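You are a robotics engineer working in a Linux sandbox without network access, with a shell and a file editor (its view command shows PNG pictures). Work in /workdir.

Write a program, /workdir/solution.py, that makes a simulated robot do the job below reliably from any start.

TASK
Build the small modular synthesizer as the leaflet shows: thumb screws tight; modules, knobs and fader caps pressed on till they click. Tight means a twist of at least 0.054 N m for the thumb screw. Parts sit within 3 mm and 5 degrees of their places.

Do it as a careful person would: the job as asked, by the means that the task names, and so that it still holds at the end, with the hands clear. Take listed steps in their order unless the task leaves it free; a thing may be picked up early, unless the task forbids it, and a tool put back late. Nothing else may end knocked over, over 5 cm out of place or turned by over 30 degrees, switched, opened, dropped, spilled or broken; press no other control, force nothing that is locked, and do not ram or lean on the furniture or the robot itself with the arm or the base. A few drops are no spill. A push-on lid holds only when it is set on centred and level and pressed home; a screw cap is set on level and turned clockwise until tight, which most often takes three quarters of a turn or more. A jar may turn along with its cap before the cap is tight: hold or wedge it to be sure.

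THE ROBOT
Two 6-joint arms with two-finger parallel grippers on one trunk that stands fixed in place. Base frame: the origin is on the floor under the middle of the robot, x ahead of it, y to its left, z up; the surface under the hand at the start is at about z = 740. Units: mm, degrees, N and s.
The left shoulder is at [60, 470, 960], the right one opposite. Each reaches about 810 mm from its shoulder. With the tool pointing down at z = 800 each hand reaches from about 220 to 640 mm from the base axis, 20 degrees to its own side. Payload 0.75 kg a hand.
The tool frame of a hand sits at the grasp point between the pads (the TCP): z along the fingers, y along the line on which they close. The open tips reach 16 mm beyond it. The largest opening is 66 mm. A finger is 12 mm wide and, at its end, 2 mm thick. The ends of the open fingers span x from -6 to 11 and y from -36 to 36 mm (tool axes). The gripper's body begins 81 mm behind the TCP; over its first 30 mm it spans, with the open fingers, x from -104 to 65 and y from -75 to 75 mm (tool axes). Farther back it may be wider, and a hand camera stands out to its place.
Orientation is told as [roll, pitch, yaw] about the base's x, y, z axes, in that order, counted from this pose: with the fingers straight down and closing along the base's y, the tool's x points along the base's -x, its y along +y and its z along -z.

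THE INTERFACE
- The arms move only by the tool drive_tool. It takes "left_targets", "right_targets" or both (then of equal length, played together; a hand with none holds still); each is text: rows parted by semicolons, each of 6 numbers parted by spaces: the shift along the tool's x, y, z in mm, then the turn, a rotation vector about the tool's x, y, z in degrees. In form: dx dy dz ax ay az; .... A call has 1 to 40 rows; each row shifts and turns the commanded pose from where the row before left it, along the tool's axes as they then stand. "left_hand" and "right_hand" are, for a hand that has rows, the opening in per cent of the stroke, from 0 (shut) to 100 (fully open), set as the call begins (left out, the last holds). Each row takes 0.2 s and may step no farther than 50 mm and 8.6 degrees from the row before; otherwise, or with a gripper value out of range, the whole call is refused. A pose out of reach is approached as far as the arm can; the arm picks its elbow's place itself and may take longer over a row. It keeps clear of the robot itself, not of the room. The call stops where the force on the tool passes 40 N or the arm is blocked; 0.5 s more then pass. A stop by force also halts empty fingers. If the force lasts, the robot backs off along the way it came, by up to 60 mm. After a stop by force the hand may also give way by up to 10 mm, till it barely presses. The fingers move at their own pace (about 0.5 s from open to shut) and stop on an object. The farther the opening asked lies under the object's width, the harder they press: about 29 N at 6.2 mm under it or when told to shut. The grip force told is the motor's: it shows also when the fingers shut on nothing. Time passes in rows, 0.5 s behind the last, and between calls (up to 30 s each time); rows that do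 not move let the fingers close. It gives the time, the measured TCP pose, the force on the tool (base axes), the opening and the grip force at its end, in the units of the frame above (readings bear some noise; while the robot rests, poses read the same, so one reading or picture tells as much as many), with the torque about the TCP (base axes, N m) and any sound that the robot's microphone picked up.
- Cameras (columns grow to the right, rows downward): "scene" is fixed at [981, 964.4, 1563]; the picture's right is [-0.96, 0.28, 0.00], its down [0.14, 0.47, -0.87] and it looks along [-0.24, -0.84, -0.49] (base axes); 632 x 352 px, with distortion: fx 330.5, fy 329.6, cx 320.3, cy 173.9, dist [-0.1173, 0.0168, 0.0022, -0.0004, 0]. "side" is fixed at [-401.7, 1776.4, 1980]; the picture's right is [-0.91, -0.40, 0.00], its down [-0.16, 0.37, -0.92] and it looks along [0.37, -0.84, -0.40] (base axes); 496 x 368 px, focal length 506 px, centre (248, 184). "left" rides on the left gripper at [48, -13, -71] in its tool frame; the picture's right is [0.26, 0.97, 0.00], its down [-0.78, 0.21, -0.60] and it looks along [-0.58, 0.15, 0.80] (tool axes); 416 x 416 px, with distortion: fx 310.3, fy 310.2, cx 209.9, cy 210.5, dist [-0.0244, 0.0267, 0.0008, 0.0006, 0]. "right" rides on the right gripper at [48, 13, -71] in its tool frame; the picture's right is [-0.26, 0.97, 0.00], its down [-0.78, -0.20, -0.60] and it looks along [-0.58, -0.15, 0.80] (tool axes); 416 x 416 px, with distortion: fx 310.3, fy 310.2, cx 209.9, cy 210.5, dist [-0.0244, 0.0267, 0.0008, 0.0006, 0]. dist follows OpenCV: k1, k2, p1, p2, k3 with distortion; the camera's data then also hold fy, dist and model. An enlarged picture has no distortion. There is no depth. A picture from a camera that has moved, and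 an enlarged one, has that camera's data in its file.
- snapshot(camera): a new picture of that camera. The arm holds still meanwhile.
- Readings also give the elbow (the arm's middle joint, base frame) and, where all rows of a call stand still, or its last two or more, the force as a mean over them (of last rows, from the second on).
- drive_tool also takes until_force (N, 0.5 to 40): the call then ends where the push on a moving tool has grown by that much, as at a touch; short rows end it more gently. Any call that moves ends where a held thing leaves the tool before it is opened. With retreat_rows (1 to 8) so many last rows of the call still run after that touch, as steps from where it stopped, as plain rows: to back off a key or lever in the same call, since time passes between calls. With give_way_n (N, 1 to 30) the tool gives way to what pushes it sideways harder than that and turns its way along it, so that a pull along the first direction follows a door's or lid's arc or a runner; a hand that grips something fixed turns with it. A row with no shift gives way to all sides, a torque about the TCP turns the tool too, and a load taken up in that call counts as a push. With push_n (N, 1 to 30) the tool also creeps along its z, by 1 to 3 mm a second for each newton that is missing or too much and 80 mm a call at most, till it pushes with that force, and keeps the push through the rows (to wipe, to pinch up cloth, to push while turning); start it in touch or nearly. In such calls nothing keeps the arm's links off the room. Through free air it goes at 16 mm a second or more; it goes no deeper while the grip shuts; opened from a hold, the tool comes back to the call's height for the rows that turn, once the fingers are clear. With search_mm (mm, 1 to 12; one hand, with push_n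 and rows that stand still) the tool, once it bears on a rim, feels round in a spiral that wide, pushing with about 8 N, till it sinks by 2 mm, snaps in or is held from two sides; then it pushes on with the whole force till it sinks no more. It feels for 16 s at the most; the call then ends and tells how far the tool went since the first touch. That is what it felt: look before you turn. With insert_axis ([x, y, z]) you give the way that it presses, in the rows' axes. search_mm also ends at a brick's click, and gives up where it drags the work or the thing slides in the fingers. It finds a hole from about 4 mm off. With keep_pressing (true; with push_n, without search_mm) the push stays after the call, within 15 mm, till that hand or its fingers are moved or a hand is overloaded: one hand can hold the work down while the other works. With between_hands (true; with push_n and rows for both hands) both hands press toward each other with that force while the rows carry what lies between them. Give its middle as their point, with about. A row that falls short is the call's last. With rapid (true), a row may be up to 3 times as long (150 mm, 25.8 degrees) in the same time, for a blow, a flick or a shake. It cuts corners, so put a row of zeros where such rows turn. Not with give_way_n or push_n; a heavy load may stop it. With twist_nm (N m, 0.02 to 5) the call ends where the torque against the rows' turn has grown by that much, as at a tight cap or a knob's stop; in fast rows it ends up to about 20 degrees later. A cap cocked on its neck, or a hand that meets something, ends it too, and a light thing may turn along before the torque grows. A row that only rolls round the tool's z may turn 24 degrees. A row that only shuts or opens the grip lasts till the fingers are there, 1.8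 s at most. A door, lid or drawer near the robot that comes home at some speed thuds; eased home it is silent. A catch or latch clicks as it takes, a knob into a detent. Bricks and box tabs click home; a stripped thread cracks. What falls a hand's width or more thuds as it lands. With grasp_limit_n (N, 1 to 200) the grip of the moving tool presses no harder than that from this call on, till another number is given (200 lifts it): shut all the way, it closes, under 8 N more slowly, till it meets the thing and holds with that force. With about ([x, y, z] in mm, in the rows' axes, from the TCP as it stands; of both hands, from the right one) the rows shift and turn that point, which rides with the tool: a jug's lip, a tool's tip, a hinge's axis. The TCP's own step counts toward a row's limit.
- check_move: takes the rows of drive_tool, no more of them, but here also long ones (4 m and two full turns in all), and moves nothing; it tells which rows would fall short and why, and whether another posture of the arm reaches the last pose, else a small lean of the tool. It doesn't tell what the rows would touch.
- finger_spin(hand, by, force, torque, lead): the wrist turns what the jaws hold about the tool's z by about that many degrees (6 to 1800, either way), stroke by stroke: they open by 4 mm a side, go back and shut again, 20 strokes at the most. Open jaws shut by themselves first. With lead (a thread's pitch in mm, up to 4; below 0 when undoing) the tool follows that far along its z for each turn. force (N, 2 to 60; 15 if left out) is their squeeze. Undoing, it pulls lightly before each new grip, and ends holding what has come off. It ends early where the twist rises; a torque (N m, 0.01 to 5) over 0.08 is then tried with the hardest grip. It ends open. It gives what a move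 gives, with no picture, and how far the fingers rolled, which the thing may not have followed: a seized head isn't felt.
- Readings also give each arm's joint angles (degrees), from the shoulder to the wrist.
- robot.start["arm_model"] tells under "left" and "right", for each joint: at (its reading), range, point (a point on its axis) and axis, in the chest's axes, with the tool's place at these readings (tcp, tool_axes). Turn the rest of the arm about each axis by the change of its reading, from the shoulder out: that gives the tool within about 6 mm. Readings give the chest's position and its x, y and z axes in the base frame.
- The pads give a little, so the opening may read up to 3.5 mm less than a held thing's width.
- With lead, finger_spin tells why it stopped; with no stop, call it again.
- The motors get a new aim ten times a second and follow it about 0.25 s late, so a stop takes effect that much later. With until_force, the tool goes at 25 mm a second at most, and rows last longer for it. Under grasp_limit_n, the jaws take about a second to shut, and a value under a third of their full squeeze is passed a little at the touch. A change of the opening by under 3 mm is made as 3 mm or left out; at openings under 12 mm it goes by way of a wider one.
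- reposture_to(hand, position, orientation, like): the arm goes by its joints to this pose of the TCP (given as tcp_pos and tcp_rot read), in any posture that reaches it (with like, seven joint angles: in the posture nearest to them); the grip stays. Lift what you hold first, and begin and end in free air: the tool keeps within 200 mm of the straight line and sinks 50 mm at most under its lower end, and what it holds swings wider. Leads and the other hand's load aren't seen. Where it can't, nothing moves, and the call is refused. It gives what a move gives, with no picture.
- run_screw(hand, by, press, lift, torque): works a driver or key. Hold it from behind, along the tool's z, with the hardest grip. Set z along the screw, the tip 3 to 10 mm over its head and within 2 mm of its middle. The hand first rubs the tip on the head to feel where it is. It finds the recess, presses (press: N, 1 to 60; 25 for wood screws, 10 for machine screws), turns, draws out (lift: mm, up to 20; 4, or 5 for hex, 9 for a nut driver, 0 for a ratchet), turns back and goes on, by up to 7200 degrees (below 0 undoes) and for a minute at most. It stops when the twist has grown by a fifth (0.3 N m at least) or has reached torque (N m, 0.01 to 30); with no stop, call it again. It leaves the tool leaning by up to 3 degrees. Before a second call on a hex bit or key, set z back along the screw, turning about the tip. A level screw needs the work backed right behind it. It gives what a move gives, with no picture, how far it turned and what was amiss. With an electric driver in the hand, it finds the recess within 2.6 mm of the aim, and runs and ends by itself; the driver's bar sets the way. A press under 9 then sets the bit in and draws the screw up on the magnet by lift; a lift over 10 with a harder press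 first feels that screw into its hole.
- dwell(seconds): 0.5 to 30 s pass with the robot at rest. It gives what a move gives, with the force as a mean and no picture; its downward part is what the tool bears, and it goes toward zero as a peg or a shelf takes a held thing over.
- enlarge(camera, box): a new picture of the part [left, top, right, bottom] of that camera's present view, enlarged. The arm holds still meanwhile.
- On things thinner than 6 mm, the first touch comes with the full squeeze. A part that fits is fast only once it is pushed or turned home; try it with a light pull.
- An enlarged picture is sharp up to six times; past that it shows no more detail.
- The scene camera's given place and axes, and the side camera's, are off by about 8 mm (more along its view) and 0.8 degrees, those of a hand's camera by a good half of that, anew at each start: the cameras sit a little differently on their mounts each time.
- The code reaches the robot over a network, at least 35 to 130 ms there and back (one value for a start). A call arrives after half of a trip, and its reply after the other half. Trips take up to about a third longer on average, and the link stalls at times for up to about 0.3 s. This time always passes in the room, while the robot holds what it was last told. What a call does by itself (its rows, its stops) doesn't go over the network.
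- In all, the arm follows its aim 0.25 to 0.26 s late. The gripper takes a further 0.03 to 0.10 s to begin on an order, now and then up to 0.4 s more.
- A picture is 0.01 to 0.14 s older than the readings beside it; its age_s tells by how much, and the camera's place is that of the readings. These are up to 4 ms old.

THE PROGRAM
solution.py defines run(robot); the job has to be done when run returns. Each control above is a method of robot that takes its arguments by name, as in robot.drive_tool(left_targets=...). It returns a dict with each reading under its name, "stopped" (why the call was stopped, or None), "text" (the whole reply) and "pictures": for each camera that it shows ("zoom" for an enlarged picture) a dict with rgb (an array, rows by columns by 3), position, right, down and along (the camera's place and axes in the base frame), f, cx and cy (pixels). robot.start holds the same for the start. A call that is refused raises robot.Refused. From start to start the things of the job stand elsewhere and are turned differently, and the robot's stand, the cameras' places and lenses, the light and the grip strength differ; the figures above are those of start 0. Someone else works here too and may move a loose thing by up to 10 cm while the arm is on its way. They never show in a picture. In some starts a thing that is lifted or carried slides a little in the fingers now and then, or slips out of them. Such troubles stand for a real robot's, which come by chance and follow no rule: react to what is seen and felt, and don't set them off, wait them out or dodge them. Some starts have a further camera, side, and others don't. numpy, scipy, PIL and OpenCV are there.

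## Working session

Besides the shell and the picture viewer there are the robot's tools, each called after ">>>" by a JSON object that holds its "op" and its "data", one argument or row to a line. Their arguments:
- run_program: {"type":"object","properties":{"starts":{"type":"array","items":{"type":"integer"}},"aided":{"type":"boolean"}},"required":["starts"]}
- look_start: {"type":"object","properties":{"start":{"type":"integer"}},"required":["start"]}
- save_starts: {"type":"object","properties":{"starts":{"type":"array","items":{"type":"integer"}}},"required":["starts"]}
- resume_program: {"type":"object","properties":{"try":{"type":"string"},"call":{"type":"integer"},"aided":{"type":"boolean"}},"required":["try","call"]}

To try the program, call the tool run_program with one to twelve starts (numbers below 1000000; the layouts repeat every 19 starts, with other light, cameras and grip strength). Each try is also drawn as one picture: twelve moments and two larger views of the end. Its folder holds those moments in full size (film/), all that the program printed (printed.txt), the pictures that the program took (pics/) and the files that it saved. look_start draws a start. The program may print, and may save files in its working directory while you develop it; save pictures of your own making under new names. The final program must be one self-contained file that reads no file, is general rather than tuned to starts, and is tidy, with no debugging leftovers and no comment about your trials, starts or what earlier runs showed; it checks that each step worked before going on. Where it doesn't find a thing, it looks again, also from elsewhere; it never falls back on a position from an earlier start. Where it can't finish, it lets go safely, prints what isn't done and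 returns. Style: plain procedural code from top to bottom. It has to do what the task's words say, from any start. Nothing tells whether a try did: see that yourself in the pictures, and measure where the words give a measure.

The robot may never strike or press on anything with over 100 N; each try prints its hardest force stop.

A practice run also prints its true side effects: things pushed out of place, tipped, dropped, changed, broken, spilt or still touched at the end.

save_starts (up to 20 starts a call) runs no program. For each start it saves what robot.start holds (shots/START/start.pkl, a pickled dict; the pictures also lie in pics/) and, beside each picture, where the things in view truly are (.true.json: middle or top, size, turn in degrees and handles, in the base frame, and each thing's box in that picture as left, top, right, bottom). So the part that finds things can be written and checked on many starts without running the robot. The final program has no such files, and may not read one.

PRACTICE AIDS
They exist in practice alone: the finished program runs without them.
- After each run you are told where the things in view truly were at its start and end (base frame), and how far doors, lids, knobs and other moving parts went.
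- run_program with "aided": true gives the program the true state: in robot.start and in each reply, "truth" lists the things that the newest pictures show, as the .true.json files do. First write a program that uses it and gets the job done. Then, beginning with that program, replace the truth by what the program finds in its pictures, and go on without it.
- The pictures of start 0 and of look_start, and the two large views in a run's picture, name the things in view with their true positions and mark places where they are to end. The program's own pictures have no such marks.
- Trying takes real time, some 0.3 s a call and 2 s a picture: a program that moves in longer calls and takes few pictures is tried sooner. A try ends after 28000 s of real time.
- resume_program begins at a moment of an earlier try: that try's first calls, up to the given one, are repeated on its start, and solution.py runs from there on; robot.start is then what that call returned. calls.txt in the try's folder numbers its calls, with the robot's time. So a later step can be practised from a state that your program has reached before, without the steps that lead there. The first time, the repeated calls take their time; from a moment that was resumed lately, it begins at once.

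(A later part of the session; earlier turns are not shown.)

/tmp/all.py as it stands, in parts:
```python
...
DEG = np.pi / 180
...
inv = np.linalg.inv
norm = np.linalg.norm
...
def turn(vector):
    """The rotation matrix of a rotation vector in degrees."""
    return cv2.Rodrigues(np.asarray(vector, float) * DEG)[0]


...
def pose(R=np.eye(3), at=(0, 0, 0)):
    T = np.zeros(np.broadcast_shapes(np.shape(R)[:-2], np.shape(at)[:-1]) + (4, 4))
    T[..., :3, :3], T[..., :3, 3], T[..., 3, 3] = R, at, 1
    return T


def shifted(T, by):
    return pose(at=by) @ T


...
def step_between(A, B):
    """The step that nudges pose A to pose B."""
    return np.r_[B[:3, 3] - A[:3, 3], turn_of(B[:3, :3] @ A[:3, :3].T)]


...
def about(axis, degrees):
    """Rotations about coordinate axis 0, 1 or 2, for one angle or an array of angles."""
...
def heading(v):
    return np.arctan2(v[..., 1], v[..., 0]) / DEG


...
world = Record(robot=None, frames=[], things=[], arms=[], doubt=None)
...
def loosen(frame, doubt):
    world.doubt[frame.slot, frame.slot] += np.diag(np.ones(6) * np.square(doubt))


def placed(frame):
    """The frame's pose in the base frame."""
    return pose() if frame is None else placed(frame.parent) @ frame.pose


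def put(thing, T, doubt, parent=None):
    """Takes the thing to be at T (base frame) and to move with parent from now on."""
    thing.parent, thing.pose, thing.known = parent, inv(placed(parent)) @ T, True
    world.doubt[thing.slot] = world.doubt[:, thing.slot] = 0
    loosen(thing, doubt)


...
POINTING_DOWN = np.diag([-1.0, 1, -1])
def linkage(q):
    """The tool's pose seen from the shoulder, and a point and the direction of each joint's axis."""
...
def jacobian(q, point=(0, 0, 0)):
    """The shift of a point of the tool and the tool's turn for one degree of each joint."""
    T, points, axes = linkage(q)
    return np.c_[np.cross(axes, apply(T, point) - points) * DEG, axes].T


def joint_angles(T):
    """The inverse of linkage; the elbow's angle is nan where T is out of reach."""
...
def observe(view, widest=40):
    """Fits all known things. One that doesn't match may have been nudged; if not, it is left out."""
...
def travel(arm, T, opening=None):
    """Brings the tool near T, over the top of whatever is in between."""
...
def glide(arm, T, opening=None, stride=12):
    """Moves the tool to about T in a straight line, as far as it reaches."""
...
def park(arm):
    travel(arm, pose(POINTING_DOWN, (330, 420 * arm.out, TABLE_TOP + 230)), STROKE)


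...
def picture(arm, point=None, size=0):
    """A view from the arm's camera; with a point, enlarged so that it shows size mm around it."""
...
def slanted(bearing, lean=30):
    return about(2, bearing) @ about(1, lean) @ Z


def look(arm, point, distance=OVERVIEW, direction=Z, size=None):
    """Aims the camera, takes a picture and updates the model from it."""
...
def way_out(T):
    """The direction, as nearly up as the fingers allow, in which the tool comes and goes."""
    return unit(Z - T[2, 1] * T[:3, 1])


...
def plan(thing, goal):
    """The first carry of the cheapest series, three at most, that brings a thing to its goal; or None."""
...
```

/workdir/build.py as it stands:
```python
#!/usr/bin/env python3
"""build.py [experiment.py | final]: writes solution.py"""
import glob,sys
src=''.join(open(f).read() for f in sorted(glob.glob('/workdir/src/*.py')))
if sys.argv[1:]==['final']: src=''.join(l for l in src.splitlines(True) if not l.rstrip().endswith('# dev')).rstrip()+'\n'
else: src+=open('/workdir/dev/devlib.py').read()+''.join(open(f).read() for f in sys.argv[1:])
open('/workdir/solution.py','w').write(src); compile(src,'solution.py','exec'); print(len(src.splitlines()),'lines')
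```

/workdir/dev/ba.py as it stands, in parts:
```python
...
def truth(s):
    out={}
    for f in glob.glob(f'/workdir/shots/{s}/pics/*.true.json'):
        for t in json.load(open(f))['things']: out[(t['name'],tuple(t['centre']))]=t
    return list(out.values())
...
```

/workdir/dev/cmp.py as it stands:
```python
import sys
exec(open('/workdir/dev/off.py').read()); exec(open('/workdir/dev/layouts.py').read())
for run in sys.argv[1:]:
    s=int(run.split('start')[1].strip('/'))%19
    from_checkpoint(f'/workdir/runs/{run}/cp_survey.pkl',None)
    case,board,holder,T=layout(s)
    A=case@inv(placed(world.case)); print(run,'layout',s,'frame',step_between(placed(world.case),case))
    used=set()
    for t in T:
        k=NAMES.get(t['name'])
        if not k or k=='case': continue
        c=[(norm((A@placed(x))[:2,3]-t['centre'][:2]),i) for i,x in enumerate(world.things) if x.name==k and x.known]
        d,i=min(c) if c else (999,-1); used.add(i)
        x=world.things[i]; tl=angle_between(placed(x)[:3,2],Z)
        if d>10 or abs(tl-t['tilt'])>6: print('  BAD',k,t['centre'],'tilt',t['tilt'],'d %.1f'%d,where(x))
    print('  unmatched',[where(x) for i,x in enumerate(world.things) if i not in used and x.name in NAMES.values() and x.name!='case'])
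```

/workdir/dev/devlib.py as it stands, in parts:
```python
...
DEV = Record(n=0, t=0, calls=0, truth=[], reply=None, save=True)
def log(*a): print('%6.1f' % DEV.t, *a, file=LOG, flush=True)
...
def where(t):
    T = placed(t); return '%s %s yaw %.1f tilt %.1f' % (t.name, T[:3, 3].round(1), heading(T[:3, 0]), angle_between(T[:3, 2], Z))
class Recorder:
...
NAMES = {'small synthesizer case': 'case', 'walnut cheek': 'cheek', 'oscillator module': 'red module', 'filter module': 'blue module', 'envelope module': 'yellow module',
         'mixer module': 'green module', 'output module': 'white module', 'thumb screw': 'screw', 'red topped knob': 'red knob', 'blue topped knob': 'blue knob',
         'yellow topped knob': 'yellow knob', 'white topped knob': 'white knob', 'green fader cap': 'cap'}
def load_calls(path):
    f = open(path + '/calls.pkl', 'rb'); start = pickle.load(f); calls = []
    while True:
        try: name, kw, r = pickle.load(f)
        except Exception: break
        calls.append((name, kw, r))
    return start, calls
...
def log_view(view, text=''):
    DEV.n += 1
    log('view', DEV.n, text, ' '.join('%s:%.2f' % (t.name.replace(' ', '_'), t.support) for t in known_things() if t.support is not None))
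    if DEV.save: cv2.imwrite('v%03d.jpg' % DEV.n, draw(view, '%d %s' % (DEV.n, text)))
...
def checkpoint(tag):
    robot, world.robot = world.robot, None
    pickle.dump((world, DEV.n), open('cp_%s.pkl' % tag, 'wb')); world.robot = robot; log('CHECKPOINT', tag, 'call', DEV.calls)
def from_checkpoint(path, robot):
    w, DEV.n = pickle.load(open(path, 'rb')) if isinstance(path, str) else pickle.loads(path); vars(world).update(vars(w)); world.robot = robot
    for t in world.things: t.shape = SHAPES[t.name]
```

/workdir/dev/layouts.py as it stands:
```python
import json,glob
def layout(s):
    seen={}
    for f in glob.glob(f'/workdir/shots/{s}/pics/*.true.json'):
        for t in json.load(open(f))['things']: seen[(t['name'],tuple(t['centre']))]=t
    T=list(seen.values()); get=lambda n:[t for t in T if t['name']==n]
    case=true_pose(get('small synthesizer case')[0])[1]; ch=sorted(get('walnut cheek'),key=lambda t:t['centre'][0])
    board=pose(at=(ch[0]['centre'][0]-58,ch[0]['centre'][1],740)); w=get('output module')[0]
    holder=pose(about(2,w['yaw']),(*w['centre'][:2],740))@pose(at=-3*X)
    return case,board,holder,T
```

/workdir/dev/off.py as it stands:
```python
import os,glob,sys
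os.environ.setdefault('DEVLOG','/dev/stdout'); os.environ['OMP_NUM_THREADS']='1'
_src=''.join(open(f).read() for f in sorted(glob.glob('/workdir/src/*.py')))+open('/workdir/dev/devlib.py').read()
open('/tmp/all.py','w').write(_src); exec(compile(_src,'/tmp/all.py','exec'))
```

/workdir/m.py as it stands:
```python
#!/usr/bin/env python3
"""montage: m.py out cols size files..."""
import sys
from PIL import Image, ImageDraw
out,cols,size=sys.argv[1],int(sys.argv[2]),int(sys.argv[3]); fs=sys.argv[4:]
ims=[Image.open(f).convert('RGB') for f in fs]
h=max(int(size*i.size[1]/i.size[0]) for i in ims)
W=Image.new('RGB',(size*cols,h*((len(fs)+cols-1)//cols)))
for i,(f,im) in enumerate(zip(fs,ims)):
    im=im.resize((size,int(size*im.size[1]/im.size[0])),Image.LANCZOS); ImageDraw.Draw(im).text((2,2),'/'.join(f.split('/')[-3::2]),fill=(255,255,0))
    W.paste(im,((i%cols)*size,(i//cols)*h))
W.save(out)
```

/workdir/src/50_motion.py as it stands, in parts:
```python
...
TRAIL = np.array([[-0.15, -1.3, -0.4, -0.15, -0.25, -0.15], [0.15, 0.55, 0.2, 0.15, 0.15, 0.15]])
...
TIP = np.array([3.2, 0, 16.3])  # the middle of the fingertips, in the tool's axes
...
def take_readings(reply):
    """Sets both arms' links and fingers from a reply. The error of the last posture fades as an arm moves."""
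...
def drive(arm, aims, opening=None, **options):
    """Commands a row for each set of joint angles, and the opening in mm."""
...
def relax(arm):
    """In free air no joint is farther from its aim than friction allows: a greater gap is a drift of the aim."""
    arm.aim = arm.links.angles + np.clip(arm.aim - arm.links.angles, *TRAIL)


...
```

```bash
cd /workdir
python3 - <<'EOF'
import re
s=open('/workdir/src/50_motion.py').read()
s=s.rstrip('\n')+'''


def nudge(arm, miss, point):
    """One small step of a point of the tool. A joint that turns back first takes up most of its slack."""
    q, weights = arm.links.angles, np.repeat([1, 0.5], 3)
    effect = jacobian(q + arm.links.offsets, point) * weights[:, None]
    step = np.linalg.solve(effect.T @ effect + 0.05 * np.eye(6), effect.T @ (miss * weights))
    slack = np.where(step > 0, TRAIL[1], TRAIL[0]) - (arm.aim - q)
    reply = drive(arm, [arm.aim + step + 0.7 * slack * (abs(step) > 0.03)])
    moved = arm.links.angles - q
    arm.aim = arm.aim + 9 * np.sign(step) * (moved * np.sign(step) > 0.08)
    relax(arm)
    return reply


def creep(arm, T, tolerance=0.5, point=TIP, tries=8):
    """Steps on till a point of the tool is where the pose T has it. Gives the distance left."""
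    for left in range(tries, -1, -1):
        miss = step_between(placed(arm.tool) @ pose(at=point), T @ pose(at=point))
        log('      miss', miss)  # dev
        if not left or norm(miss[:3]) < tolerance and norm(miss[3:]) < 1 + tolerance:
            return norm(miss[:3])
        nudge(arm, miss, point)


'''
open('/workdir/src/50_motion.py','w').write(s)
EOF
cat > dev/e3.py <<'EOF'


def run(robot):
    from_checkpoint('/workdir/runs/013_start19/cp_survey.pkl', Recorder(robot)); take_readings(robot.start)
    rng=np.random.default_rng(0)
    for arm in world.arms:
        for k in range(8):
            at=np.array([rng.uniform(240,400),arm.out*rng.uniform(0,250),840]); b=heading(at-arm.shoulder[:3,3])
            T=pose(about(2,b+rng.uniform(-70,70))@POINTING_DOWN,at)
            travel(arm,shifted(T,45*Z),20); glide(arm,shifted(T,4*Z)); log('TARGET',k)
            creep(arm,T,0.0,tries=6)
            log('DOWN')
            for d in (1.5,3,4.5,6,7.5): creep(arm,shifted(T,-d*Z),0.0,tries=1)
        park(arm)
EOF
python3 build.py dev/e3.py
```

```text
1397 lines
```

>>> {"op": "resume_program", "data": {
  "try": "013_start19",
  "call": 157,
  "aided": true
}}

```text
start 19: the program ran to its end; ended at 458 s after 210 calls; force stops 0; side effects: none; picture: runs/014_start19/film.png
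truly, at the start (base frame, mm): small synthesizer case middle [456.0, 41.0, 762.0], turned -92.0 degrees; walnut cheek middle [438.0, -255.0, 772.0], turned 0.0 degrees; walnut cheek middle [498.0, -255.0, 772.0], turned 0.0 degrees; oscillator module middle [329.0, 330.0, 773.0], turned 0.0 degrees; filter module middle [462.0, 330.0, 773.0], turned 0.0 degrees; envelope module middle [526.0, 330.0, 773.0], turned 0.0 degrees; mixer module middle [260.0, 330.0, 773.0], turned 0.0 degrees; output module middle [398.0, 330.0, 773.0], turned 0.0 degrees; thumb screw middle [408.0, -211.0, 755.0], turned 62.0 degrees; thumb screw middle [352.0, -325.0, 755.0], turned 138.0 degrees; thumb screw middle [375.0, -255.0, 763.0], turned -90.0 degrees; thumb screw middle [375.0, -291.0, 763.0], turned -90.0 degrees; thumb screw middle [406.0, -294.0, 755.0], turned 37.0 degrees; red topped knob middle [265.0, -230.0, 757.0], turned -90.0 degrees; red topped knob middle [320.0, -280.0, 757.0], turned -90.0 degrees; blue topped knob middle [339.0, -368.0, 748.0], turned 80.0 degrees
truly, at the end (base frame, mm): small synthesizer case middle [456.0, 41.0, 762.0], turned -92.0 degrees; walnut cheek middle [438.0, -255.0, 772.0], turned 0.0 degrees; walnut cheek middle [498.0, -255.0, 772.0], turned 0.0 degrees; oscillator module middle [329.0, 330.0, 773.0], turned 0.0 degrees; filter module middle [462.0, 330.0, 773.0], turned 0.0 degrees; envelope module middle [526.0, 330.0, 773.0], turned 0.0 degrees; mixer module middle [260.0, 330.0, 773.0], turned 0.0 degrees; output module middle [398.0, 330.0, 773.0], turned 0.0 degrees; thumb screw middle [352.0, -325.0, 755.0], turned 138.0 degrees; thumb screw middle [375.0, -255.0, 763.0], turned -90.0 degrees; thumb screw middle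 [375.0, -291.0, 763.0], turned -90.0 degrees; thumb screw middle [406.0, -294.0, 755.0], turned 37.0 degrees; red topped knob middle [265.0, -230.0, 757.0], turned -90.0 degrees; red topped knob middle [320.0, -280.0, 757.0], turned -90.0 degrees; blue topped knob middle [339.0, -368.0, 748.0], turned 80.0 degrees; yellow topped knob middle [320.0, -330.0, 757.0], turned -90.0 degrees
```

```bash
cd /workdir; cat > /tmp/c1.py <<'EOF'
import re,sys,numpy as np
np.set_printoptions(precision=2,suppress=True,linewidth=200)
txt=open(sys.argv[1]+'/log.txt').read()
for blk in txt.split('TARGET')[1:]:
    a,b=blk.split('DOWN')
    f=lambda t:np.array([[float(x) for x in m.split()] for m in re.findall(r'miss \[(.*?)\]',t)])
    A,B=f(a),f(b)[1::2]
    print(np.linalg.norm(A[:,:3],axis=1),'rot %.1f %.1f'%(np.linalg.norm(A[0,3:]),np.linalg.norm(A[-1,3:])),'| lat',np.linalg.norm(B[:,:2],axis=1),'z',B[:,2])
EOF
python3 /tmp/c1.py runs/014_start19; sed -n 1,24p runs/014_start19/log.txt
```

```text
[1.64 0.92 1.35 1.38 3.35 2.13 0.52] rot 0.2 0.2 | lat [2.32 1.22 0.33 1.03 1.86] z [-1.47 -1.87 -0.09 -0.36  2.32]
[4.07 4.35 0.61 1.05 0.78 0.57 0.45] rot 0.5 0.2 | lat [3.26 1.65 0.18 1.59 1.  ] z [-2.63 -0.58 -0.76  0.45  0.79]
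[7.94 2.52 0.85 0.78 0.71 2.13 1.01] rot 0.3 0.4 | lat [0.81 0.78 0.64 1.35 0.92] z [-1.09  1.19  0.61  0.74  0.62]
[7.57 1.36 1.37 1.86 0.91 0.84 2.25] rot 0.7 0.2 | lat [0.83 1.18 0.9  1.92 0.44] z [ 0.25 -0.39 -0.45 -0.76 -0.28]
[1.99 2.82 5.89 2.59 2.07 1.72 1.74] rot 0.4 0.2 | lat [0.73 1.46 0.68 1.62 1.99] z [ 0.41 -0.34  3.6   2.72 -3.56]
[5.85 1.75 0.99 3.55 2.25 1.37 0.83] rot 0.3 0.2 | lat [1.2  0.64 0.97 0.77 0.41] z [ 0.92  0.22 -0.21 -1.18  0.13]
[3.4  1.07 3.03 2.31 1.27 1.28 0.84] rot 0.4 0.2 | lat [1.12 1.13 0.62 0.62 0.88] z [-1.03 -0.83  1.48  0.53 -0.72]
[5.99 5.4  1.88 0.86 0.89 2.05 1.37] rot 0.4 0.2 | lat [1.23 0.13 0.77 0.52 0.77] z [ 0.82  0.66 -0.38 -1.5   0.64]
[4.29 3.3  2.87 1.03 1.28 1.22 1.21] rot 0.5 0.3 | lat [0.64 0.96 1.34 0.52 0.38] z [ 0.83 -0.43 -0.66  1.93  0.61]
[6.22 1.15 1.59 1.18 0.34 1.54 1.1 ] rot 0.3 0.4 | lat [1.23 1.11 0.17 0.55 0.43] z [ 1.34  1.24 -0.19 -0.79 -0.58]
[5.2  1.64 2.92 1.9  1.74 1.92 2.58] rot 0.3 0.3 | lat [0.49 1.32 0.96 0.46 1.13] z [-0.94 -2.65 -1.93  1.04 -0.48]
[4.61 4.26 2.61 2.86 2.29 1.77 1.44] rot 0.2 0.4 | lat [1.74 0.68 0.33 0.26 0.06] z [-1.73 -0.51  0.1  -0.74 -0.01]
[4.38 1.46 0.63 0.62 2.94 1.91 1.  ] rot 0.4 0.2 | lat [1.46 0.42 0.6  1.04 1.74] z [ 1.17 -0.27 -0.45  1.19  1.42]
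[5.34 2.21 1.28 1.52 0.85 0.36 1.26] rot 0.4 0.1 | lat [0.59 1.01 0.62 0.44 1.34] z [-2.17  1.22  0.3   0.18 -0.5 ]
[4.76 2.35 4.65 1.94 2.81 1.86 0.54] rot 0.3 0.2 | lat [0.74 0.78 0.3  0.59 0.53] z [-0.85 -0.72 -0.56 -0.9   1.09]
[6.46 1.67 3.31 1.35 1.53 0.96 1.6 ] rot 0.4 0.2 | lat [1.52 0.7  1.64 0.54 1.62] z [-1.59 -1.43  2.82  1.45 -0.68]
 242.9    . l 15 [340.6  72.6 861.5] lag [ 0.14  0.07 -1.05 -0.25  0.14  0.3 ] F [-6.  9.  1.] w 19.5 0.1
 244.4    . l 4 [344.6  69.1 824.1] lag [ 0.12 -0.07  0.58 -0.17 -0.05 -0.06] F [ 1. -2.  5.] w 19.5 0.0
 244.4 TARGET 0
 244.4       miss [-1.14  1.1  -0.42 -0.04 -0.01  0.15]
 245.2    . l 1 [344.   70.1 823. ] lag [ 0.1  -1.11  0.37 -0.19 -0.23 -0.26] F [ 4. -5. -0.] w 19.5 0.1
 245.2       miss [-0.57  0.14  0.71 -0.18 -0.1   0.15]
 246.1    . l 1 [343.6  70.6 822.4] lag [ 0.07 -1.41  0.24 -0.18 -0.26 -0.19] F [ 5. -9. -0.] w 19.5 0.1
 246.1       miss [-0.12 -0.39  1.29 -0.22 -0.15  0.05]
 246.9    . l 1 [343.6  70.7 822.4] lag [ 0.03 -1.49  0.28 -0.15 -0.33 -0.08] F [ 6. -8. -3.] w 19.5 0.1
 246.9       miss [-0.08 -0.47  1.3  -0.22 -0.16 -0.1 ]
 247.7    . l 1 [342.3  71.2 820.7] lag [-0.01 -1.48 -0.11 -0.26  0.01  0.19] F [  9. -12.  -3.] w 19.5 0.1
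 247.7       miss [ 1.13 -0.94  3.01 -0.31 -0.1  -0.01]
 248.5    . l 1 [342.5  70.9 822. ] lag [ 0.13 -1.4  -0.42 -0.11  0.11  0.24] F [ 1. -2. -5.] w 19.5 0.1
 248.5       miss [ 1.01 -0.69  1.74 -0.19 -0.03 -0.01]
 249.4    . l 1 [343.   70.3 824. ] lag [ 0.2  -1.39 -0.18 -0.18 -0.23  0.24] F [ 1. -1. -6.] w 19.5 0.1
 249.4       miss [ 0.45 -0.03 -0.25 -0.2  -0.05 -0.03]
 249.4 DOWN
 249.4       miss [ 0.45 -0.03 -1.75 -0.2  -0.05 -0.03]
 250.3    . l 1 [343.4  67.9 823.7] lag [0.22 0.16 0.03 0.08 0.25 0.03] F [ 0. -2.  2.] w 19.5 0.1
 250.3       miss [ 0.03  2.32 -1.47  0.46  0.11  0.06]
 250.3       miss [ 0.03  2.32 -2.97  0.46  0.11  0.06]
 251.1    . l 1 [344.4  69.4 822.6] lag [ 0.13  0.59  0.32  0.03 -0.23  0.1 ] F [ 1. -1.  4.] w 19.5 0.1
 251.1       miss [-0.9   0.82 -1.87  0.23  0.16 -0.15]
 251.1       miss [-0.9   0.82 -3.37  0.23  0.16 -0.15]
```

```bash
cd /workdir; cat > /tmp/c2.py <<'EOF'
exec(open('/workdir/dev/off.py').read())
def blocks(run):
    start,calls=load_calls('runs/'+run); from_checkpoint('/workdir/runs/013_start19/cp_survey.pkl',None); take_readings(start)
    out=[]; cur=None
    for name,kw,r in calls:
        if name!='drive_tool': continue
        side='left' if 'left_targets' in kw else 'right'; arm=getattr(world,side)
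        rows=np.array([[float(x) for x in t.split()] for t in kw[side+'_targets'].split(';')]); take_readings(r)
        q=arm.links.angles; J=jacobian(q); tau=-(J[:3].T@r[side+'_ft_force']/DEG/1000+J[3:].T@r[side+'_moment'])
        if len(rows)>2 or np.abs(rows).max()>30:
            C=linkage(q)[0]; cur=[]; out.append(cur)
        else:
            for row in rows: C=C@pose(turn(row[3:]),row[:3])
        cur.append((joint_angles(C),q,tau,np.delete(r[side+'_joint angles'],2)*arm.signs))
    return [np.array(b) for b in out if len(b)>3]
if __name__=='__main__':
    B=blocks('014_start19')
    for b in B[:1]+B[4:5]+B[10:11]:
        print('q',b[0,1])
        for j in range(5):
            print(j,'daim',np.diff(b[:,0,j])); print('  dq  ',np.diff(b[:,1,j])); print('  lag ',(b[1:,0,j]-b[1:,1,j])); print('  tau ',b[1:,2,j])
    for j in range(6):
        x=np.concatenate([(b[:,0,j]-b[:,1,j])-(b[:,0,j]-b[:,1,j]).mean() for b in B]); y=np.concatenate([b[:,2,j]-b[:,2,j].mean() for b in B])
        k=x@y/(x@x); print(j,'K',k,'res',(y-k*x).std(),'sd x',x.std())
EOF
python3 /tmp/c2.py
```

```text
q [-55.02  35.82  80.59  -2.21  63.07  63.29]
0 daim [-0.02 -0.03 -0.03 -0.17  0.28  0.09  0.05  0.09 -0.25 -0.02 -0.02]
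  dq   [ 0.01 -0.    0.01 -0.13  0.    0.01 -0.01  0.11  0.    0.01 -0.01]
  lag  [-0.03 -0.05 -0.09 -0.13  0.15  0.22  0.28  0.26  0.   -0.03 -0.03]
  tau  [-0.25  0.47 -0.24 -0.33 -0.03 -0.1   0.46 -0.21 -0.02  0.05  0.49]
1 daim [-1.02 -0.34 -0.2  -0.19 -0.25 -0.1   1.45  0.5   0.3   0.13  0.22]
  dq   [ 0.01 -0.03 -0.01 -0.01 -0.16 -0.01 -0.02  0.09  0.35  0.07  0.49]
  lag  [-1.03 -1.34 -1.53 -1.72 -1.81 -1.9  -0.43 -0.01 -0.05  0.01 -0.27]
  tau  [ 0.63  0.79 -0.1   0.21 -2.08 -2.71  1.13  2.19  1.8   2.22  1.02]
2 daim [ 0.39  0.22  0.09  0.08 -0.6  -0.18  0.5   0.21  0.16  0.09 -0.  ]
  dq   [ 0.22  0.18  0.01  0.39  0.02 -0.4   0.09  0.08  0.06  0.14 -0.01]
  lag  [ 0.17  0.21  0.29 -0.02 -0.64 -0.42 -0.01  0.11  0.21  0.16  0.17]
  tau  [ 1.95  2.94  2.69  3.87 -0.42 -1.15  1.04  1.67  1.06  1.64 -0.34]
3 daim [-0.04 -0.05 -0.02  0.01 -0.27 -0.08 -0.05  0.37  0.02 -0.25  0.03]
  dq   [ 0.   -0.02 -0.02  0.11 -0.01 -0.01 -0.28  0.19 -0.   -0.09  0.01]
  lag  [-0.05 -0.07 -0.08 -0.18 -0.44 -0.51 -0.28 -0.11 -0.08 -0.25 -0.23]
  tau  [ 0.08  0.09 -0.11  0.07 -0.11 -0.08  0.16  0.07  0.03 -0.05  0.05]
4 daim [-0.26 -0.12 -0.08 -0.09  0.37  0.09 -0.61  0.02 -0.16 -0.27 -0.42]
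  dq   [-0.07 -0.09  0.   -0.34  0.    0.44 -0.71 -0.    0.01 -0.03 -0.11]
  lag  [-0.19 -0.22 -0.3  -0.04  0.32 -0.03  0.08  0.1  -0.07 -0.31 -0.62]
  tau  [ 1.14  1.66  2.    2.66  0.68  0.41  0.19  0.4   0.06  0.15 -0.84]
q [-55.6   50.33  52.92  -2.2   76.58 -33.4 ]
0 daim [ 0.09  0.06  0.04 -0.45  0.24  0.09 -0.26 -0.08  0.37 -0.02 -0.26]
  dq   [-0.02  0.01  0.32 -0.31 -0.    0.12 -0.02 -0.21  0.19  0.12 -0.06]
  lag  [ 0.1   0.15 -0.12 -0.27 -0.02 -0.05 -0.29 -0.16  0.02 -0.12 -0.32]
  tau  [-0.47  0.19  0.21 -0.05 -0.14  0.42 -0.65  0.09 -0.07  0.26 -0.26]
1 daim [ 0.38 -1.55 -0.54 -0.21  1.46  0.43  0.06  0.02  0.12 -1.53 -0.36]
  dq   [ 0.2   0.17 -0.26 -0.46 -0.07  0.46  0.12  0.    0.52 -0.04 -0.5 ]
  lag  [ 0.18 -1.55 -1.83 -1.57 -0.04 -0.08 -0.14 -0.13 -0.53 -2.02 -1.88]
  tau  [ 2.09 -2.27 -2.92  0.71  1.32 -1.63  1.98  0.95  1.65 -1.04 -0.03]
2 daim [ 0.2  -0.03 -0.61  0.5   0.06 -0.53  0.77  0.18  0.14  0.04  0.02]
  dq   [ 0.51  0.24 -0.27  0.19  0.22 -0.76  0.31  0.14  0.08  0.19  0.02]
  lag  [-0.31 -0.57 -0.91 -0.6  -0.76 -0.53 -0.07 -0.03  0.03 -0.12 -0.12]
  tau  [ 1.37 -1.54 -1.03  4.54  1.56 -4.09  2.04  0.17  2.17  1.44  3.5 ]
3 daim [-0.01 -0.01 -0.09  0.31 -0.31  0.28  0.08 -0.26 -0.07  0.24  0.09]
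  dq   [-0.    0.1  -0.27  0.3  -0.24 -0.01  0.14 -0.   -0.1  -0.01  0.31]
  lag  [-0.01 -0.12  0.06  0.07  0.01  0.3   0.24 -0.02  0.01  0.26  0.04]
  tau  [-0.18  0.09 -0.05  0.1  -0.08  0.17 -0.04  0.16 -0.05  0.11 -0.01]
4 daim [-0.45  0.02  0.01  0.02  0.03 -0.22 -0.1  -0.15 -0.2  -0.1  -0.23]
  dq   [-0.77 -0.06  0.01 -0.17 -0.02  0.27 -0.2  -0.16 -0.22 -0.11 -0.25]
  lag  [0.32 0.4  0.4  0.58 0.63 0.13 0.23 0.24 0.26 0.28 0.29]
  tau  [ 0.16 -0.2   0.54  3.88  0.77 -3.    0.82 -0.42  1.16  1.89  3.29]
q [52.1  30.3  88.6   1.01 60.59 48.2 ]
0 daim [ 0.01 -0.   -0.02 -0.03 -0.03 -0.01 -0.08 -0.02 -0.01  0.01 -0.02]
  dq   [ 0.02 -0.02  0.02  0.01 -0.02 -0.   -0.02 -0.    0.01  0.03 -0.03]
  lag  [-0.    0.01 -0.03 -0.06 -0.08 -0.08 -0.14 -0.15 -0.16 -0.19 -0.18]
  tau  [-0.16  0.07  0.11  0.18 -0.18 -0.13  0.22 -0.06  0.26 -0.12 -0.32]
1 daim [ 0.46 -1.55 -0.5   1.44  0.42 -1.41  0.    1.22  0.5   0.48 -1.33]
  dq   [ 0.6   0.01 -0.52  0.    0.29  0.04 -0.03 -0.06  0.05  0.76 -0.  ]
  lag  [-0.15 -1.71 -1.69 -0.25 -0.11 -1.56 -1.53 -0.25  0.2  -0.07 -1.4 ]
  tau  [ 0.75 -0.36 -1.62  1.4   1.22 -1.53 -2.64  1.54  1.77 -0.77 -0.02]
2 daim [ 0.39  0.1  -0.47  0.39  0.04 -0.6  -0.17  0.58  0.27 -0.52  0.59]
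  dq   [ 0.37  0.22 -0.01  0.03  0.18  0.01 -0.3   0.05  0.41 -0.36  0.  ]
  lag  [ 0.02 -0.1  -0.57 -0.2  -0.35 -0.97 -0.83 -0.3  -0.44 -0.6  -0.01]
  tau  [-0.64  2.8   0.88  1.36  0.82  0.66 -1.12  1.64  1.25 -3.06  2.84]
3 daim [ 0.07  0.05  0.03 -0.27  0.36  0.07 -0.3  -0.09  0.01  0.24  0.16]
  dq   [-0.01  0.1   0.08 -0.24  0.06  0.24 -0.01 -0.11 -0.23  0.    0.03]
  lag  [ 0.07  0.02 -0.03 -0.06  0.24  0.07 -0.21 -0.19  0.05  0.28  0.42]
  tau  [-0.08  0.15 -0.1  -0.08 -0.    0.05 -0.05 -0.18 -0.02  0.04 -0.01]
4 daim [-0.49 -0.11 -0.01  0.36  0.13  0.15 -0.38 -0.29 -0.23 -0.31 -0.33]
  dq   [-0.51 -0.18 -0.22 -0.06 -0.02  0.11  0.09 -0.32 -0.2   0.01 -0.32]
  lag  [0.02 0.09 0.29 0.71 0.87 0.91 0.44 0.46 0.43 0.11 0.1 ]
  tau  [-0.59  2.01  1.15  0.45  0.14  1.3   0.37  0.47 -0.02 -1.82  1.89]
0 K 0.4894351691955959 res 0.23182757103156376 sd x 0.15307579174759026
1 K 1.414809371220096 res 0.7780574233490337 sd x 0.6583023496576241
2 K 2.8060028150698217 res 1.2027057022092713 sd x 0.32633541896237356
3 K 0.16552525586231537 res 0.09624411132830997 sd x 0.14961944163406887
4 K 0.5412568082935841 res 0.9588829020943573 sd x 0.2508148149049989
5 K 0.05361086714878356 res 0.044439403909553116 sd x 0.2159196145871461
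```

```bash
cd /workdir; grep -B2 -A1 TARGET runs/014_start19/log.txt | grep -v -e TARGET -e '^--' | cut -c12-120
```

```text
 l 15 [340.6  72.6 861.5] lag [ 0.14  0.07 -1.05 -0.25  0.14  0.3 ] F [-6.  9.  1.] w 19.5 0.1
 l 4 [344.6  69.1 824.1] lag [ 0.12 -0.07  0.58 -0.17 -0.05 -0.06] F [ 1. -2.  5.] w 19.5 0.0
  miss [-1.14  1.1  -0.42 -0.04 -0.01  0.15]
 l 15 [240.  201.5 872.6] lag [ 0.01 -0.26 -0.26 -0.07  0.56  0.78] F [ 5. -7. -2.] w 19.5 0.0
 l 5 [238.2 203.2 827.6] lag [ 0.25  0.9  -0.36 -0.07  0.45  0.49] F [ 1. -2.  3.] w 19.5 0.1
  miss [ 1.24  0.03 -3.88  0.4   0.29 -0.13]
 l 6 [331.6 185.6 867.5] lag [ 0.32  0.65 -0.83  0.15  0.09  0.49] F [-6.  6. -1.] w 19.5 0.1
 l 4 [335.5 182.3 831.3] lag [ 0.23  0.74  0.75  0.08 -0.82  0.01] F [ 1. -2.  3.] w 19.5 0.0
  miss [-0.85  2.13 -7.6   0.14  0.09  0.22]
 l 9 [388.6 206.3 871.7] lag [ 0.25 -0.58 -0.9   0.26  0.36  0.23] F [ 0.  0. -6.] w 19.5 0.1
 l 5 [393.7 205.  830.4] lag [-0.06  0.69  0.58  0.23 -0.06 -0.13] F [ 2. -1.  4.] w 19.5 0.2
  miss [-3.02  2.   -6.65  0.51  0.5   0.01]
 l 11 [373.7  10.9 867.6] lag [-0.09  0.23 -0.02 -0.13 -0.5  -0.41] F [-10.  14.  -2.] w 19.5 0.1
 l 4 [373.6   9.8 825.6] lag [ 0.1   0.13  0.58 -0.18 -0.61 -0.03] F [ 2. -1.  4.] w 19.5 0.0
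  miss [ 0.64 -0.12 -1.88 -0.34 -0.2  -0.06]
 l 8 [265.8 217.4 872.7] lag [ 0.07 -0.16 -0.38  0.14  0.4  -0.25] F [ 4. -6. -1.] w 19.5 0.2
 l 5 [265.3 218.2 829.5] lag [-0.1   0.98  0.03  0.38 -0.33 -0.41] F [ 1. -1.  5.] w 19.5 0.0
  miss [ 0.58 -0.16 -5.82  0.26 -0.04  0.01]
 l 10 [289.6 108.7 865.7] lag [-0.19  0.11 -0.34  0.05  0.14 -0.08] F [-4.  8.  0.] w 19.5 0.1
 l 4 [290.  108.7 827.1] lag [-0.05  0.36  0.38 -0.03 -0.51 -0.48] F [ 1. -1.  5.] w 19.5 0.1
  miss [-0.24 -0.39 -3.37 -0.26 -0.09  0.35]
 l 11 [257.5 168.3 872.8] lag [ 0.23 -0.76  0.36  0.01 -0.06 -0.01] F [ 5. -7. -3.] w 19.5 0.0
 l 5 [256.1 170.9 829.4] lag [ 0.13  1.11 -0.26 -0.14 -0.21  0.58] F [ 0. -2.  5.] w 19.5 0.1
  miss [ 1.17 -1.33 -5.72  0.07  0.16 -0.34]
 r 15 [345.5 -99.6 871.8] lag [ 0.53  0.22  0.79  0.36 -1.33 -0.56] F [-6. -8.  1.] w 20.1 0.0
 r 5 [342.  -96.4 826.9] lag [-0.03  0.15  0.74  0.62 -0.17 -0.48] F [0. 2. 4.] w 20.1 0.0
  miss [-1.77 -2.17 -3.25  0.07  0.46 -0.08]
 r 8 [ 395.2 -173.9  872.6] lag [-0.11 -0.9   0.38 -0.16 -0.3   0.37] F [ 6.  6. -4.] w 20.1 0.1
 r 5 [ 394.4 -174.   829.8] lag [ 0.05  0.91  0.07 -0.43 -0.4   0.23] F [1. 0. 4.] w 20.1 0.1
  miss [ 1.02 -0.18 -6.13 -0.26 -0.15  0.08]
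 r 8 [346.7 -97.9 870.3] lag [ 0.16 -0.95 -0.64  0.01  0.21  0.3 ] F [-0.  0. -5.] w 20.1 0.1
 r 6 [348.1 -96.2 828.7] lag [-0.01  0.46  0.58  0.11 -0.42 -0.27] F [-0.  0.  4.] w 20.1 0.0
  miss [-1.13 -1.08 -4.96 -0.04  0.14  0.27]
 r 3 [ 352.5 -130.6  871.3] lag [-0.14 -1.03  0.31 -0.25  0.25  0.18] F [ 6.  8. -3.] w 20.1 0.1
 r 5 [ 351.2 -133.3  828.1] lag [ 0.02  0.76 -0.09 -0.35 -0.25  0.25] F [2. 1. 4.] w 20.1 0.0
  miss [ 1.24  0.76 -4.37 -0.05 -0.17  0.01]
 r 11 [ 320.4 -223.6  870.3] lag [-0.23 -0.97  0.12  0.06  0.69 -0.56] F [ 6.  6. -4.] w 20.1 0.0
 r 5 [ 317.9 -226.9  827.8] lag [ 0.08  0.59  0.15 -0.   -0.58  0.17] F [1. 0. 4.] w 20.1 0.0
  miss [ 0.68  1.42 -4.09  0.2  -0.27 -0.17]
 r 10 [ 295.2 -144.3  869.1] lag [ 0.13  0.56 -0.33  0.25  0.18 -0.19] F [-5. -7. -1.] w 20.1 0.0
 r 4 [ 294.9 -144.4  829. ] lag [-0.05  0.84  0.04  0.28 -0.06 -0.47] F [0. 0. 4.] w 20.1 0.0
  miss [-0.49 -0.03 -5.32 -0.17  0.32  0.18]
 r 3 [333.9 -87.5 867.9] lag [ 0.35  0.55 -0.56  0.04  0.38  0.15] F [-6. -8. -0.] w 20.1 0.1
 r 4 [333.1 -87.5 828.3] lag [ 0.18  0.71  0.06  0.02 -0.26  0.49] F [1. 1. 4.] w 20.1 0.1
  miss [-0.47  0.97 -4.64 -0.01  0.02 -0.27]
 r 4 [381.1 -62.5 868.1] lag [-0.04  1.05 -1.4   0.07  0.71 -0.38] F [-8. -8. -1.] w 20.1 0.1
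 r 4 [384.  -58.6 829.4] lag [ 0.12  0.39  0.85  0.25 -0.45 -0.23] F [2. 1. 5.] w 20.1 0.1
  miss [-2.72 -1.15 -5.75 -0.12  0.32  0.16]
```

```bash
cd /workdir
cat > dev/e4.py <<'EOF'


def see(arm, thing, tag, size=None):
    view = picture(arm) if size is None else picture(arm, placed(thing)[:3, 3], size)
    observe(view); log_view(view, tag); log('   ', where(thing), 'in tool', step_between(pose(), inv(placed(arm.tool)) @ placed(thing)))
def grip(arm, opening):
    return drive(arm, [arm.aim] * 2, opening)
def descend(arm, T, way, start, step=3):
    for d in np.arange(start - step, -0.01, -step): creep(arm, shifted(T, d * way), 0, tries=1)
def pick(thing, c):
    arm = c.arm; out = way_out(c.tool); rel = inv(placed(thing)) @ c.tool; before = placed(thing)
    travel(arm, shifted(c.tool, 45 * out), c.opening); see(arm, thing, 'pre')
    T = placed(thing) @ rel if thing.family in ('cheek', 'module', 'cap') else shifted(c.tool, (placed(thing) - before)[:3, 3])
    glide(arm, shifted(T, 15 * out)); creep(arm, shifted(T, 15 * out), 1.2); descend(arm, T, out, 15); creep(arm, T, 1.2)
    grip(arm, 0); log('GRIP', arm.width, c.width)
    put(thing, placed(thing), (1, 1, 1, 2, 2, 2), arm.tool); arm.holds = thing
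    see(arm, thing, 'held')
    glide(arm, shifted(placed(arm.tool), 40 * Z)); loosen(thing, (.7, .3, .7, 2, 3, 2)); see(arm, thing, 'lifted')
def seat(thing, parent, rel, lead, deep=9):
    arm = [a for a in world.arms if a.holds is thing][0]
    T = lambda h: shifted(placed(parent) @ rel @ inv(thing.pose), h * Z)
    point = thing.pose[:3, 3]
    travel(arm, T(lead + 35)); loosen(thing, (.3, .1, .3, 1, 1, 1)); see(arm, thing, 'above')
    glide(arm, T(lead + 4)); see(arm, thing, 'near'); creep(arm, T(lead + 3), 0.8, point)
    for h in np.arange(lead + 1, -deep, -2.):
        creep(arm, T(h), 0, point, tries=1); e = step_between(pose(), inv(placed(parent) @ rel) @ placed(thing)); log('  REL', e)
        if e[2] - h > 7: break
    loosen(thing, (1, .3, 1, 2, 2, 2)); see(arm, thing, 'down')
def run(robot):
    from_checkpoint('/workdir/runs/013_start19/cp_survey.pkl', Recorder(robot)); take_readings(robot.start)
    case = world.case
    cheek = min((t for t in world.things if t.name == 'cheek'), key=lambda t: placed(t)[0, 3])
    red = next(t for t in world.things if t.name == 'red module')
    for thing, rel, lead in ((cheek, pose(at=(141, 0, 31)), 18), (red, pose(at=(-98, 0, 46.4)), 12)):
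        c = plan(thing, placed(case) @ rel); arm = c.arm
        pick(thing, c); checkpoint('held_' + thing.family)
        seat(thing, case, inv(placed(case)) @ c.target, lead)
        drive(arm, [arm.links.angles]); grip(arm, c.opening); put(thing, placed(thing), 1); arm.holds = None
        glide(arm, shifted(placed(arm.tool), 45 * Z)); see(arm, thing, 'left')
        look(arm, placed(thing)[:3, 3], 200, slanted(180, 50), 200); log('TRUTH', [t for t in DEV.truth if NAMES.get(t['name']) in (thing.name, 'case')])
        park(arm)
EOF
python3 build.py dev/e4.py
```

```text
1424 lines
```

>>> {"op": "resume_program", "data": {
  "try": "013_start19",
  "call": 157,
  "aided": true
}}

```text
start 19: the program crashed; ended at 280 s after 38 calls; force stops 1, the hardest at 40 N; side effects: none; picture: runs/015_start19/film.png
truly, at the start (base frame, mm): small synthesizer case middle [456.0, 41.0, 762.0], turned -92.0 degrees; walnut cheek middle [438.0, -255.0, 772.0], turned 0.0 degrees; walnut cheek middle [498.0, -255.0, 772.0], turned 0.0 degrees; oscillator module middle [329.0, 330.0, 773.0], turned 0.0 degrees; filter module middle [462.0, 330.0, 773.0], turned 0.0 degrees; envelope module middle [526.0, 330.0, 773.0], turned 0.0 degrees; mixer module middle [260.0, 330.0, 773.0], turned 0.0 degrees; output module middle [398.0, 330.0, 773.0], turned 0.0 degrees; thumb screw middle [408.0, -211.0, 755.0], turned 62.0 degrees; thumb screw middle [352.0, -325.0, 755.0], turned 138.0 degrees; thumb screw middle [375.0, -255.0, 763.0], turned -90.0 degrees; thumb screw middle [375.0, -291.0, 763.0], turned -90.0 degrees; thumb screw middle [406.0, -294.0, 755.0], turned 37.0 degrees; red topped knob middle [265.0, -230.0, 757.0], turned -90.0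 degrees; red topped knob middle [320.0, -280.0, 757.0], turned -90.0 degrees; blue topped knob middle [339.0, -368.0, 748.0], turned 80.0 degrees
truly, at the end (base frame, mm): small synthesizer case middle [456.0, 41.0, 762.0], turned -92.0 degrees; walnut cheek middle [445.0, -140.0, 754.0], turned 90.0 degrees; walnut cheek middle [498.0, -255.0, 772.0], turned 0.0 degrees; oscillator module middle [329.0, 330.0, 773.0], turned 0.0 degrees; filter module middle [462.0, 330.0, 773.0], turned 0.0 degrees; envelope module middle [526.0, 330.0, 773.0], turned 0.0 degrees; mixer module middle [260.0, 330.0, 773.0], turned 0.0 degrees; output module middle [398.0, 330.0, 773.0], turned 0.0 degrees; thumb screw middle [403.0, -181.0, 755.0], turned 57.0 degrees; blue topped knob middle [320.0, -180.0, 757.0], turned -90.0 degrees; knob board middle [380.0, -255.0, 750.0], turned -90.0 degrees; module holder middle [395.0, 330.0, 757.0], turned 0.0 degrees; synthesizer leaflet middle [707.0, 42.0, 873.0], turned -97.0 degrees; yellow patch lead middle [691.0, -310.0, 748.0]; red plug middle [671.0, 486.0, 751.0], turned 0.0 degrees; red patch lead middle [692.0, 380.0, 748.0]
Traceback (most recent call last):
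  File "solution.py", line 1423, in run
    look(arm, placed(thing)[:3, 3], 200, slanted(180, 50), 200); log('TRUTH', [t for t in DEV.truth if NAMES.get(t['name']) in (thing.name, 'case')])
    ~~~~^^^^^^^^^^^^^^^^^^^^^^^^^^^^^^^^^^^^^^^^^^^^^^^^^^^^^^^
  File "solution.py", line 1020, in look
    view = picture(arm) if size is None else picture(arm, point, size)
                                             ~~~~~~~^^^^^^^^^^^^^^^^^^
  File "solution.py", line 879, in picture
    whole = view_of(arm, world.robot.start['pictures'][arm.name])
                         ~~~~~~~~~~~~~~~~~~~~~~~~~~~~~^^^^^^^^^^
KeyError: 'right'
```

```bash
cd /workdir; grep -v " miss" runs/015_start19/log.txt | cut -c1-210; python3 m.py v/a.png 3 420 runs/015_start19/v*.jpg
```

```text
   0.0 plan cheek [ 443.3 -249.7  772.4] yaw 0.2 tilt 0.5 cost 0.1 checks 9 r [ 443. -250.  772.] lean 0/0 op 13 > r [455. -95. 771.] lean 0/0 op 13
 242.7    . r 11 [ 445.2 -251.6  833.8] lag [ 0.37  0.56 -0.1   0.08 -0.69 -0.7 ] F [-6. -4.  0.] w 29.1 0.0
 242.7 view 94 pre case:0.90 board:0.89 cheek:0.68 cheek:0.77 screw:0.90
 242.7     cheek [ 443.5 -249.7  772.3] yaw -0.0 tilt 0.7 in tool [   1.31    2.06   77.69  126.6  -127.83    0.73]
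 244.3    . r 3 [ 447.  -248.6  803.6] lag [ 0.29  0.44  0.74  0.01 -0.43  0.14] F [0. 0. 3.] w 29.1 0.1
 245.1    . r 1 [ 444.5 -248.5  801.7] lag [ 0.06 -0.91  0.31  0.15 -0.04  0.01] F [ 8.  4. -2.] w 29.1 0.2
 246.1    . r 1 [ 443.2 -249.1  802.6] lag [-0.15 -1.07  0.07  0.14  0.19 -0.13] F [ 9.  6. -4.] w 29.1 0.1
 247.0    . r 1 [ 443.4 -250.5  800.6] lag [ 0.    0.28 -0.   -0.05 -0.17  0.3 ] F [-0.  0.  4.] w 29.1 0.1
 247.8    . r 1 [ 442.5 -251.2  795.9] lag [ 0.11  0.56 -0.41  0.02 -0.52  0.14] F [-5. -3.  3.] w 29.1 0.1
 248.8    . r 1 [ 443.8 -248.6  793.2] lag [ 0.    0.59 -0.49  0.11  0.05  0.08] F [-5. -2.  3.] w 29.1 0.0
 249.7    . r 1 [ 444.4 -249.2  791.6] lag [ 0.06  0.79 -0.09 -0.19 -0.    0.07] F [1. 0. 3.] w 29.1 0.0
 250.6    . r 1 [ 442.3 -250.4  786. ] lag [ 0.15  0.44  0.11 -0.38 -0.4   0.16] F [0. 0. 4.] w 29.1 0.1
 251.4    . r 1 [ 443.6 -249.8  787. ] lag [ 0.11 -0.83 -0.13 -0.   -0.39 -0.11] F [-1. -1. -4.] w 29.1 0.0
 252.6    . r 2 [ 444.5 -248.3  787.8] lag [-0.04 -0.82 -0.23  0.04 -0.17 -0.15] F [ 4.  2. -1.] w 14.9 33.4
 252.6 GRIP 14.9 16
 252.6 view 95 held finger_-1:0.74 case:0.92 board:1.00 cheek:0.86 cheek:0.95 screw:0.89
 252.6     cheek [ 443.1 -249.7  772. ] yaw 1.5 tilt 1.6 in tool [   4.27    0.63   31.98 -125.39  128.95   -2.28]
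 254.5    . r 5 [ 442.9 -247.4  829.5] lag [-0.16 -1.04 -0.41 -0.01 -0.07 -0.27] F [ 1.  0. -7.] w 14.9 33.3
 254.5 view 96 lifted case:0.90 board:0.88 cheek:0.83 cheek:0.73 screw:0.50 screw:0.91
 254.5     cheek [ 442.1 -248.4  813.5] yaw 1.7 tilt 1.6 in tool [   4.29    0.63   32.37 -124.7   129.04   -2.69]
 254.5 CHECKPOINT held_cheek call 15
 258.4    . r 13 [452.4 -93.7 837.2] lag [-0.22  0.22  0.25  0.19 -0.34 -0.14] F [1. 1. 3.] w 14.9 33.2
 258.4 view 97 above finger_-1:1.00 case:0.90 board:0.72 cheek:0.73
 258.4     cheek [454.  -93.9 820.5] yaw 88.1 tilt 0.6 in tool [   4.76    0.52   32.59 -124.71  128.87   -3.25]
 259.8    . r 3 [455.2 -91.9 821. ] lag [-0.15  1.74  0.42  0.15 -0.6   0.02] F [-0.  0. 19.] w 15.2 33.0
 259.8 view 98 near case:0.88 board:0.83 cheek:0.82
 259.8     cheek [451.1 -90.8 804.2] yaw 86.3 tilt 0.4 in tool [  -1.28   -0.34   33.09 -126.83  126.8    -4.32]
 261.0    . r 1 [458.1 -90.1 817.5] lag [-0.63  1.57 -0.43 -0.04  0.21 -0.46] F [-10.  -8.  24.] w 15.2 33.2
 261.9    . r 1 [458.9 -91.1 812.6] lag [-0.54  0.71  0.45  0.2   0.06 -0.37] F [-7. -5. 25.] w 15.2 32.5
 262.7    . r 1 [459.1 -91.5 810.5] lag [-0.31  0.53  0.54 -0.21  0.37 -0.11] F [-6. -4. 24.] w 15.2 32.6
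 263.5    . r 1 [459.1 -91.6 810.5] lag [-0.37  0.45  0.7  -0.26  0.17 -0.29] F [-5. -1. 24.] w 15.2 33.2
 264.4    . r 1 [458.8 -94.4 809.4] lag [-0.26 -0.67  0.15 -0.13  0.29  0.23] F [ 6.  9. 16.] w 15.2 32.6
 265.2    . r 1 [458.5 -95.2 809.4] lag [-0.21 -1.18  0.08  0.07  0.19  0.32] F [ 7. 10. 17.] w 15.2 33.1
 266.0    . r 1 [458.9 -95.  806.8] lag [-0.18 -0.15  0.11  0.02 -0.46  0.23] F [-10.  -5.  25.] w 15.2 32.8
 266.0   REL [ 0.38  0.21 18.91  0.19  0.09  0.14]
 266.8    . r 1 [459.1 -94.7 806.3] lag [-0.19  0.6   0.21 -0.14 -0.46  0.26] F [-3.  4. 27.] w 15.2 32.7
 266.8   REL [ 0.7   0.03 18.43  0.13  0.05  0.16]
 267.7    . r 1 [459.5 -95.  803.8] lag [-0.12  0.82 -0.14 -0.23  0.23  0.27] F [ 3.  8. 28.] w 15.2 33.1
 267.7   REL [ 0.54 -0.42 15.9  -0.08 -0.23  0.09]
 268.5    . r 1 [459.5 -95.  803.7] lag [-0.1   0.83  0.24 -0.23 -0.35  0.26] F [-7.  0. 30.] w 15.2 33.4
 268.5   REL [ 0.53 -0.42 15.82 -0.07 -0.23  0.09]
 269.4    . r 1 [459.6 -94.9 803.5] lag [-0.19  1.03  0.24  0.07 -0.46 -0.05] F [-8. -3. 34.] w 15.2 32.6
 269.4   REL [ 0.62 -0.59 15.63 -0.3  -0.08  0.01]
 270.5    . r 1 [459.2 -94.4 803.9] lag [-0.19  1.25  0.29  0.21 -0.69 -0.19] F [-5. -4.  1.] w 14.9 32.5 stops so far: 1, the hardest at 40 N stopped in row 1 (right hand): the force on the tool passed its lim
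 270.5   REL [ 1.11 -0.15 15.95 -0.32 -0.08  0.04]
 271.4    . r 1 [460.5 -93.3 803.8] lag [-0.17  1.27  0.26  0.11 -0.36  0.06] F [-6. -4. 12.] w 14.9 32.9 stops so far: 1, the hardest at 40 N
 271.4   REL [ 2.37 -1.47 15.86 -0.55 -0.46  0.21]
 271.4 view 99 down finger_-1:0.44 finger_1:0.92 case:0.78 board:1.00 cheek:0.38
 271.4     cheek [456.9 -92.3 786.7] yaw 88.3 tilt 0.7 in tool [  -1.28   -0.33   33.1  -126.83  126.79   -4.32]
 272.6    . r 1 [460.6 -93.3 803.8] lag [ 0.01  0.01  0.01  0.   -0.    0.  ] F [-2. -1.  8.] w 14.9 32.9 stops so far: 1, the hardest at 40 N
 273.8    . r 2 [461.2 -94.2 802.4] lag [ 0.12 -0.15  0.01  0.01  0.06  0.  ] F [-0.  0.  4.] w 29.1 0.3 stops so far: 1, the hardest at 40 N
 275.4    . r 5 [460.1 -95.6 841.9] lag [ 0.05 -1.59 -0.91  0.06  0.61 -0.07] F [ 6.  6. -4.] w 29.1 0.1 stops so far: 1, the hardest at 40 N
 275.4 view 100 left case:0.92 board:0.54 cheek:0.36
 275.4     cheek [457.7 -93.2 785.4] yaw 88.2 tilt 0.7 in tool [  -1.95   -0.45   73.09 -126.73  126.92   -3.84]
 279.6    . r 16 [379.6 -88.2 846.2] lag [ 0.1   0.37  0.29 -0.27 -0.95  0.6 ] F [-2. -4.  3.] w 66.0 0.1 stops so far: 1, the hardest at 40 N
```

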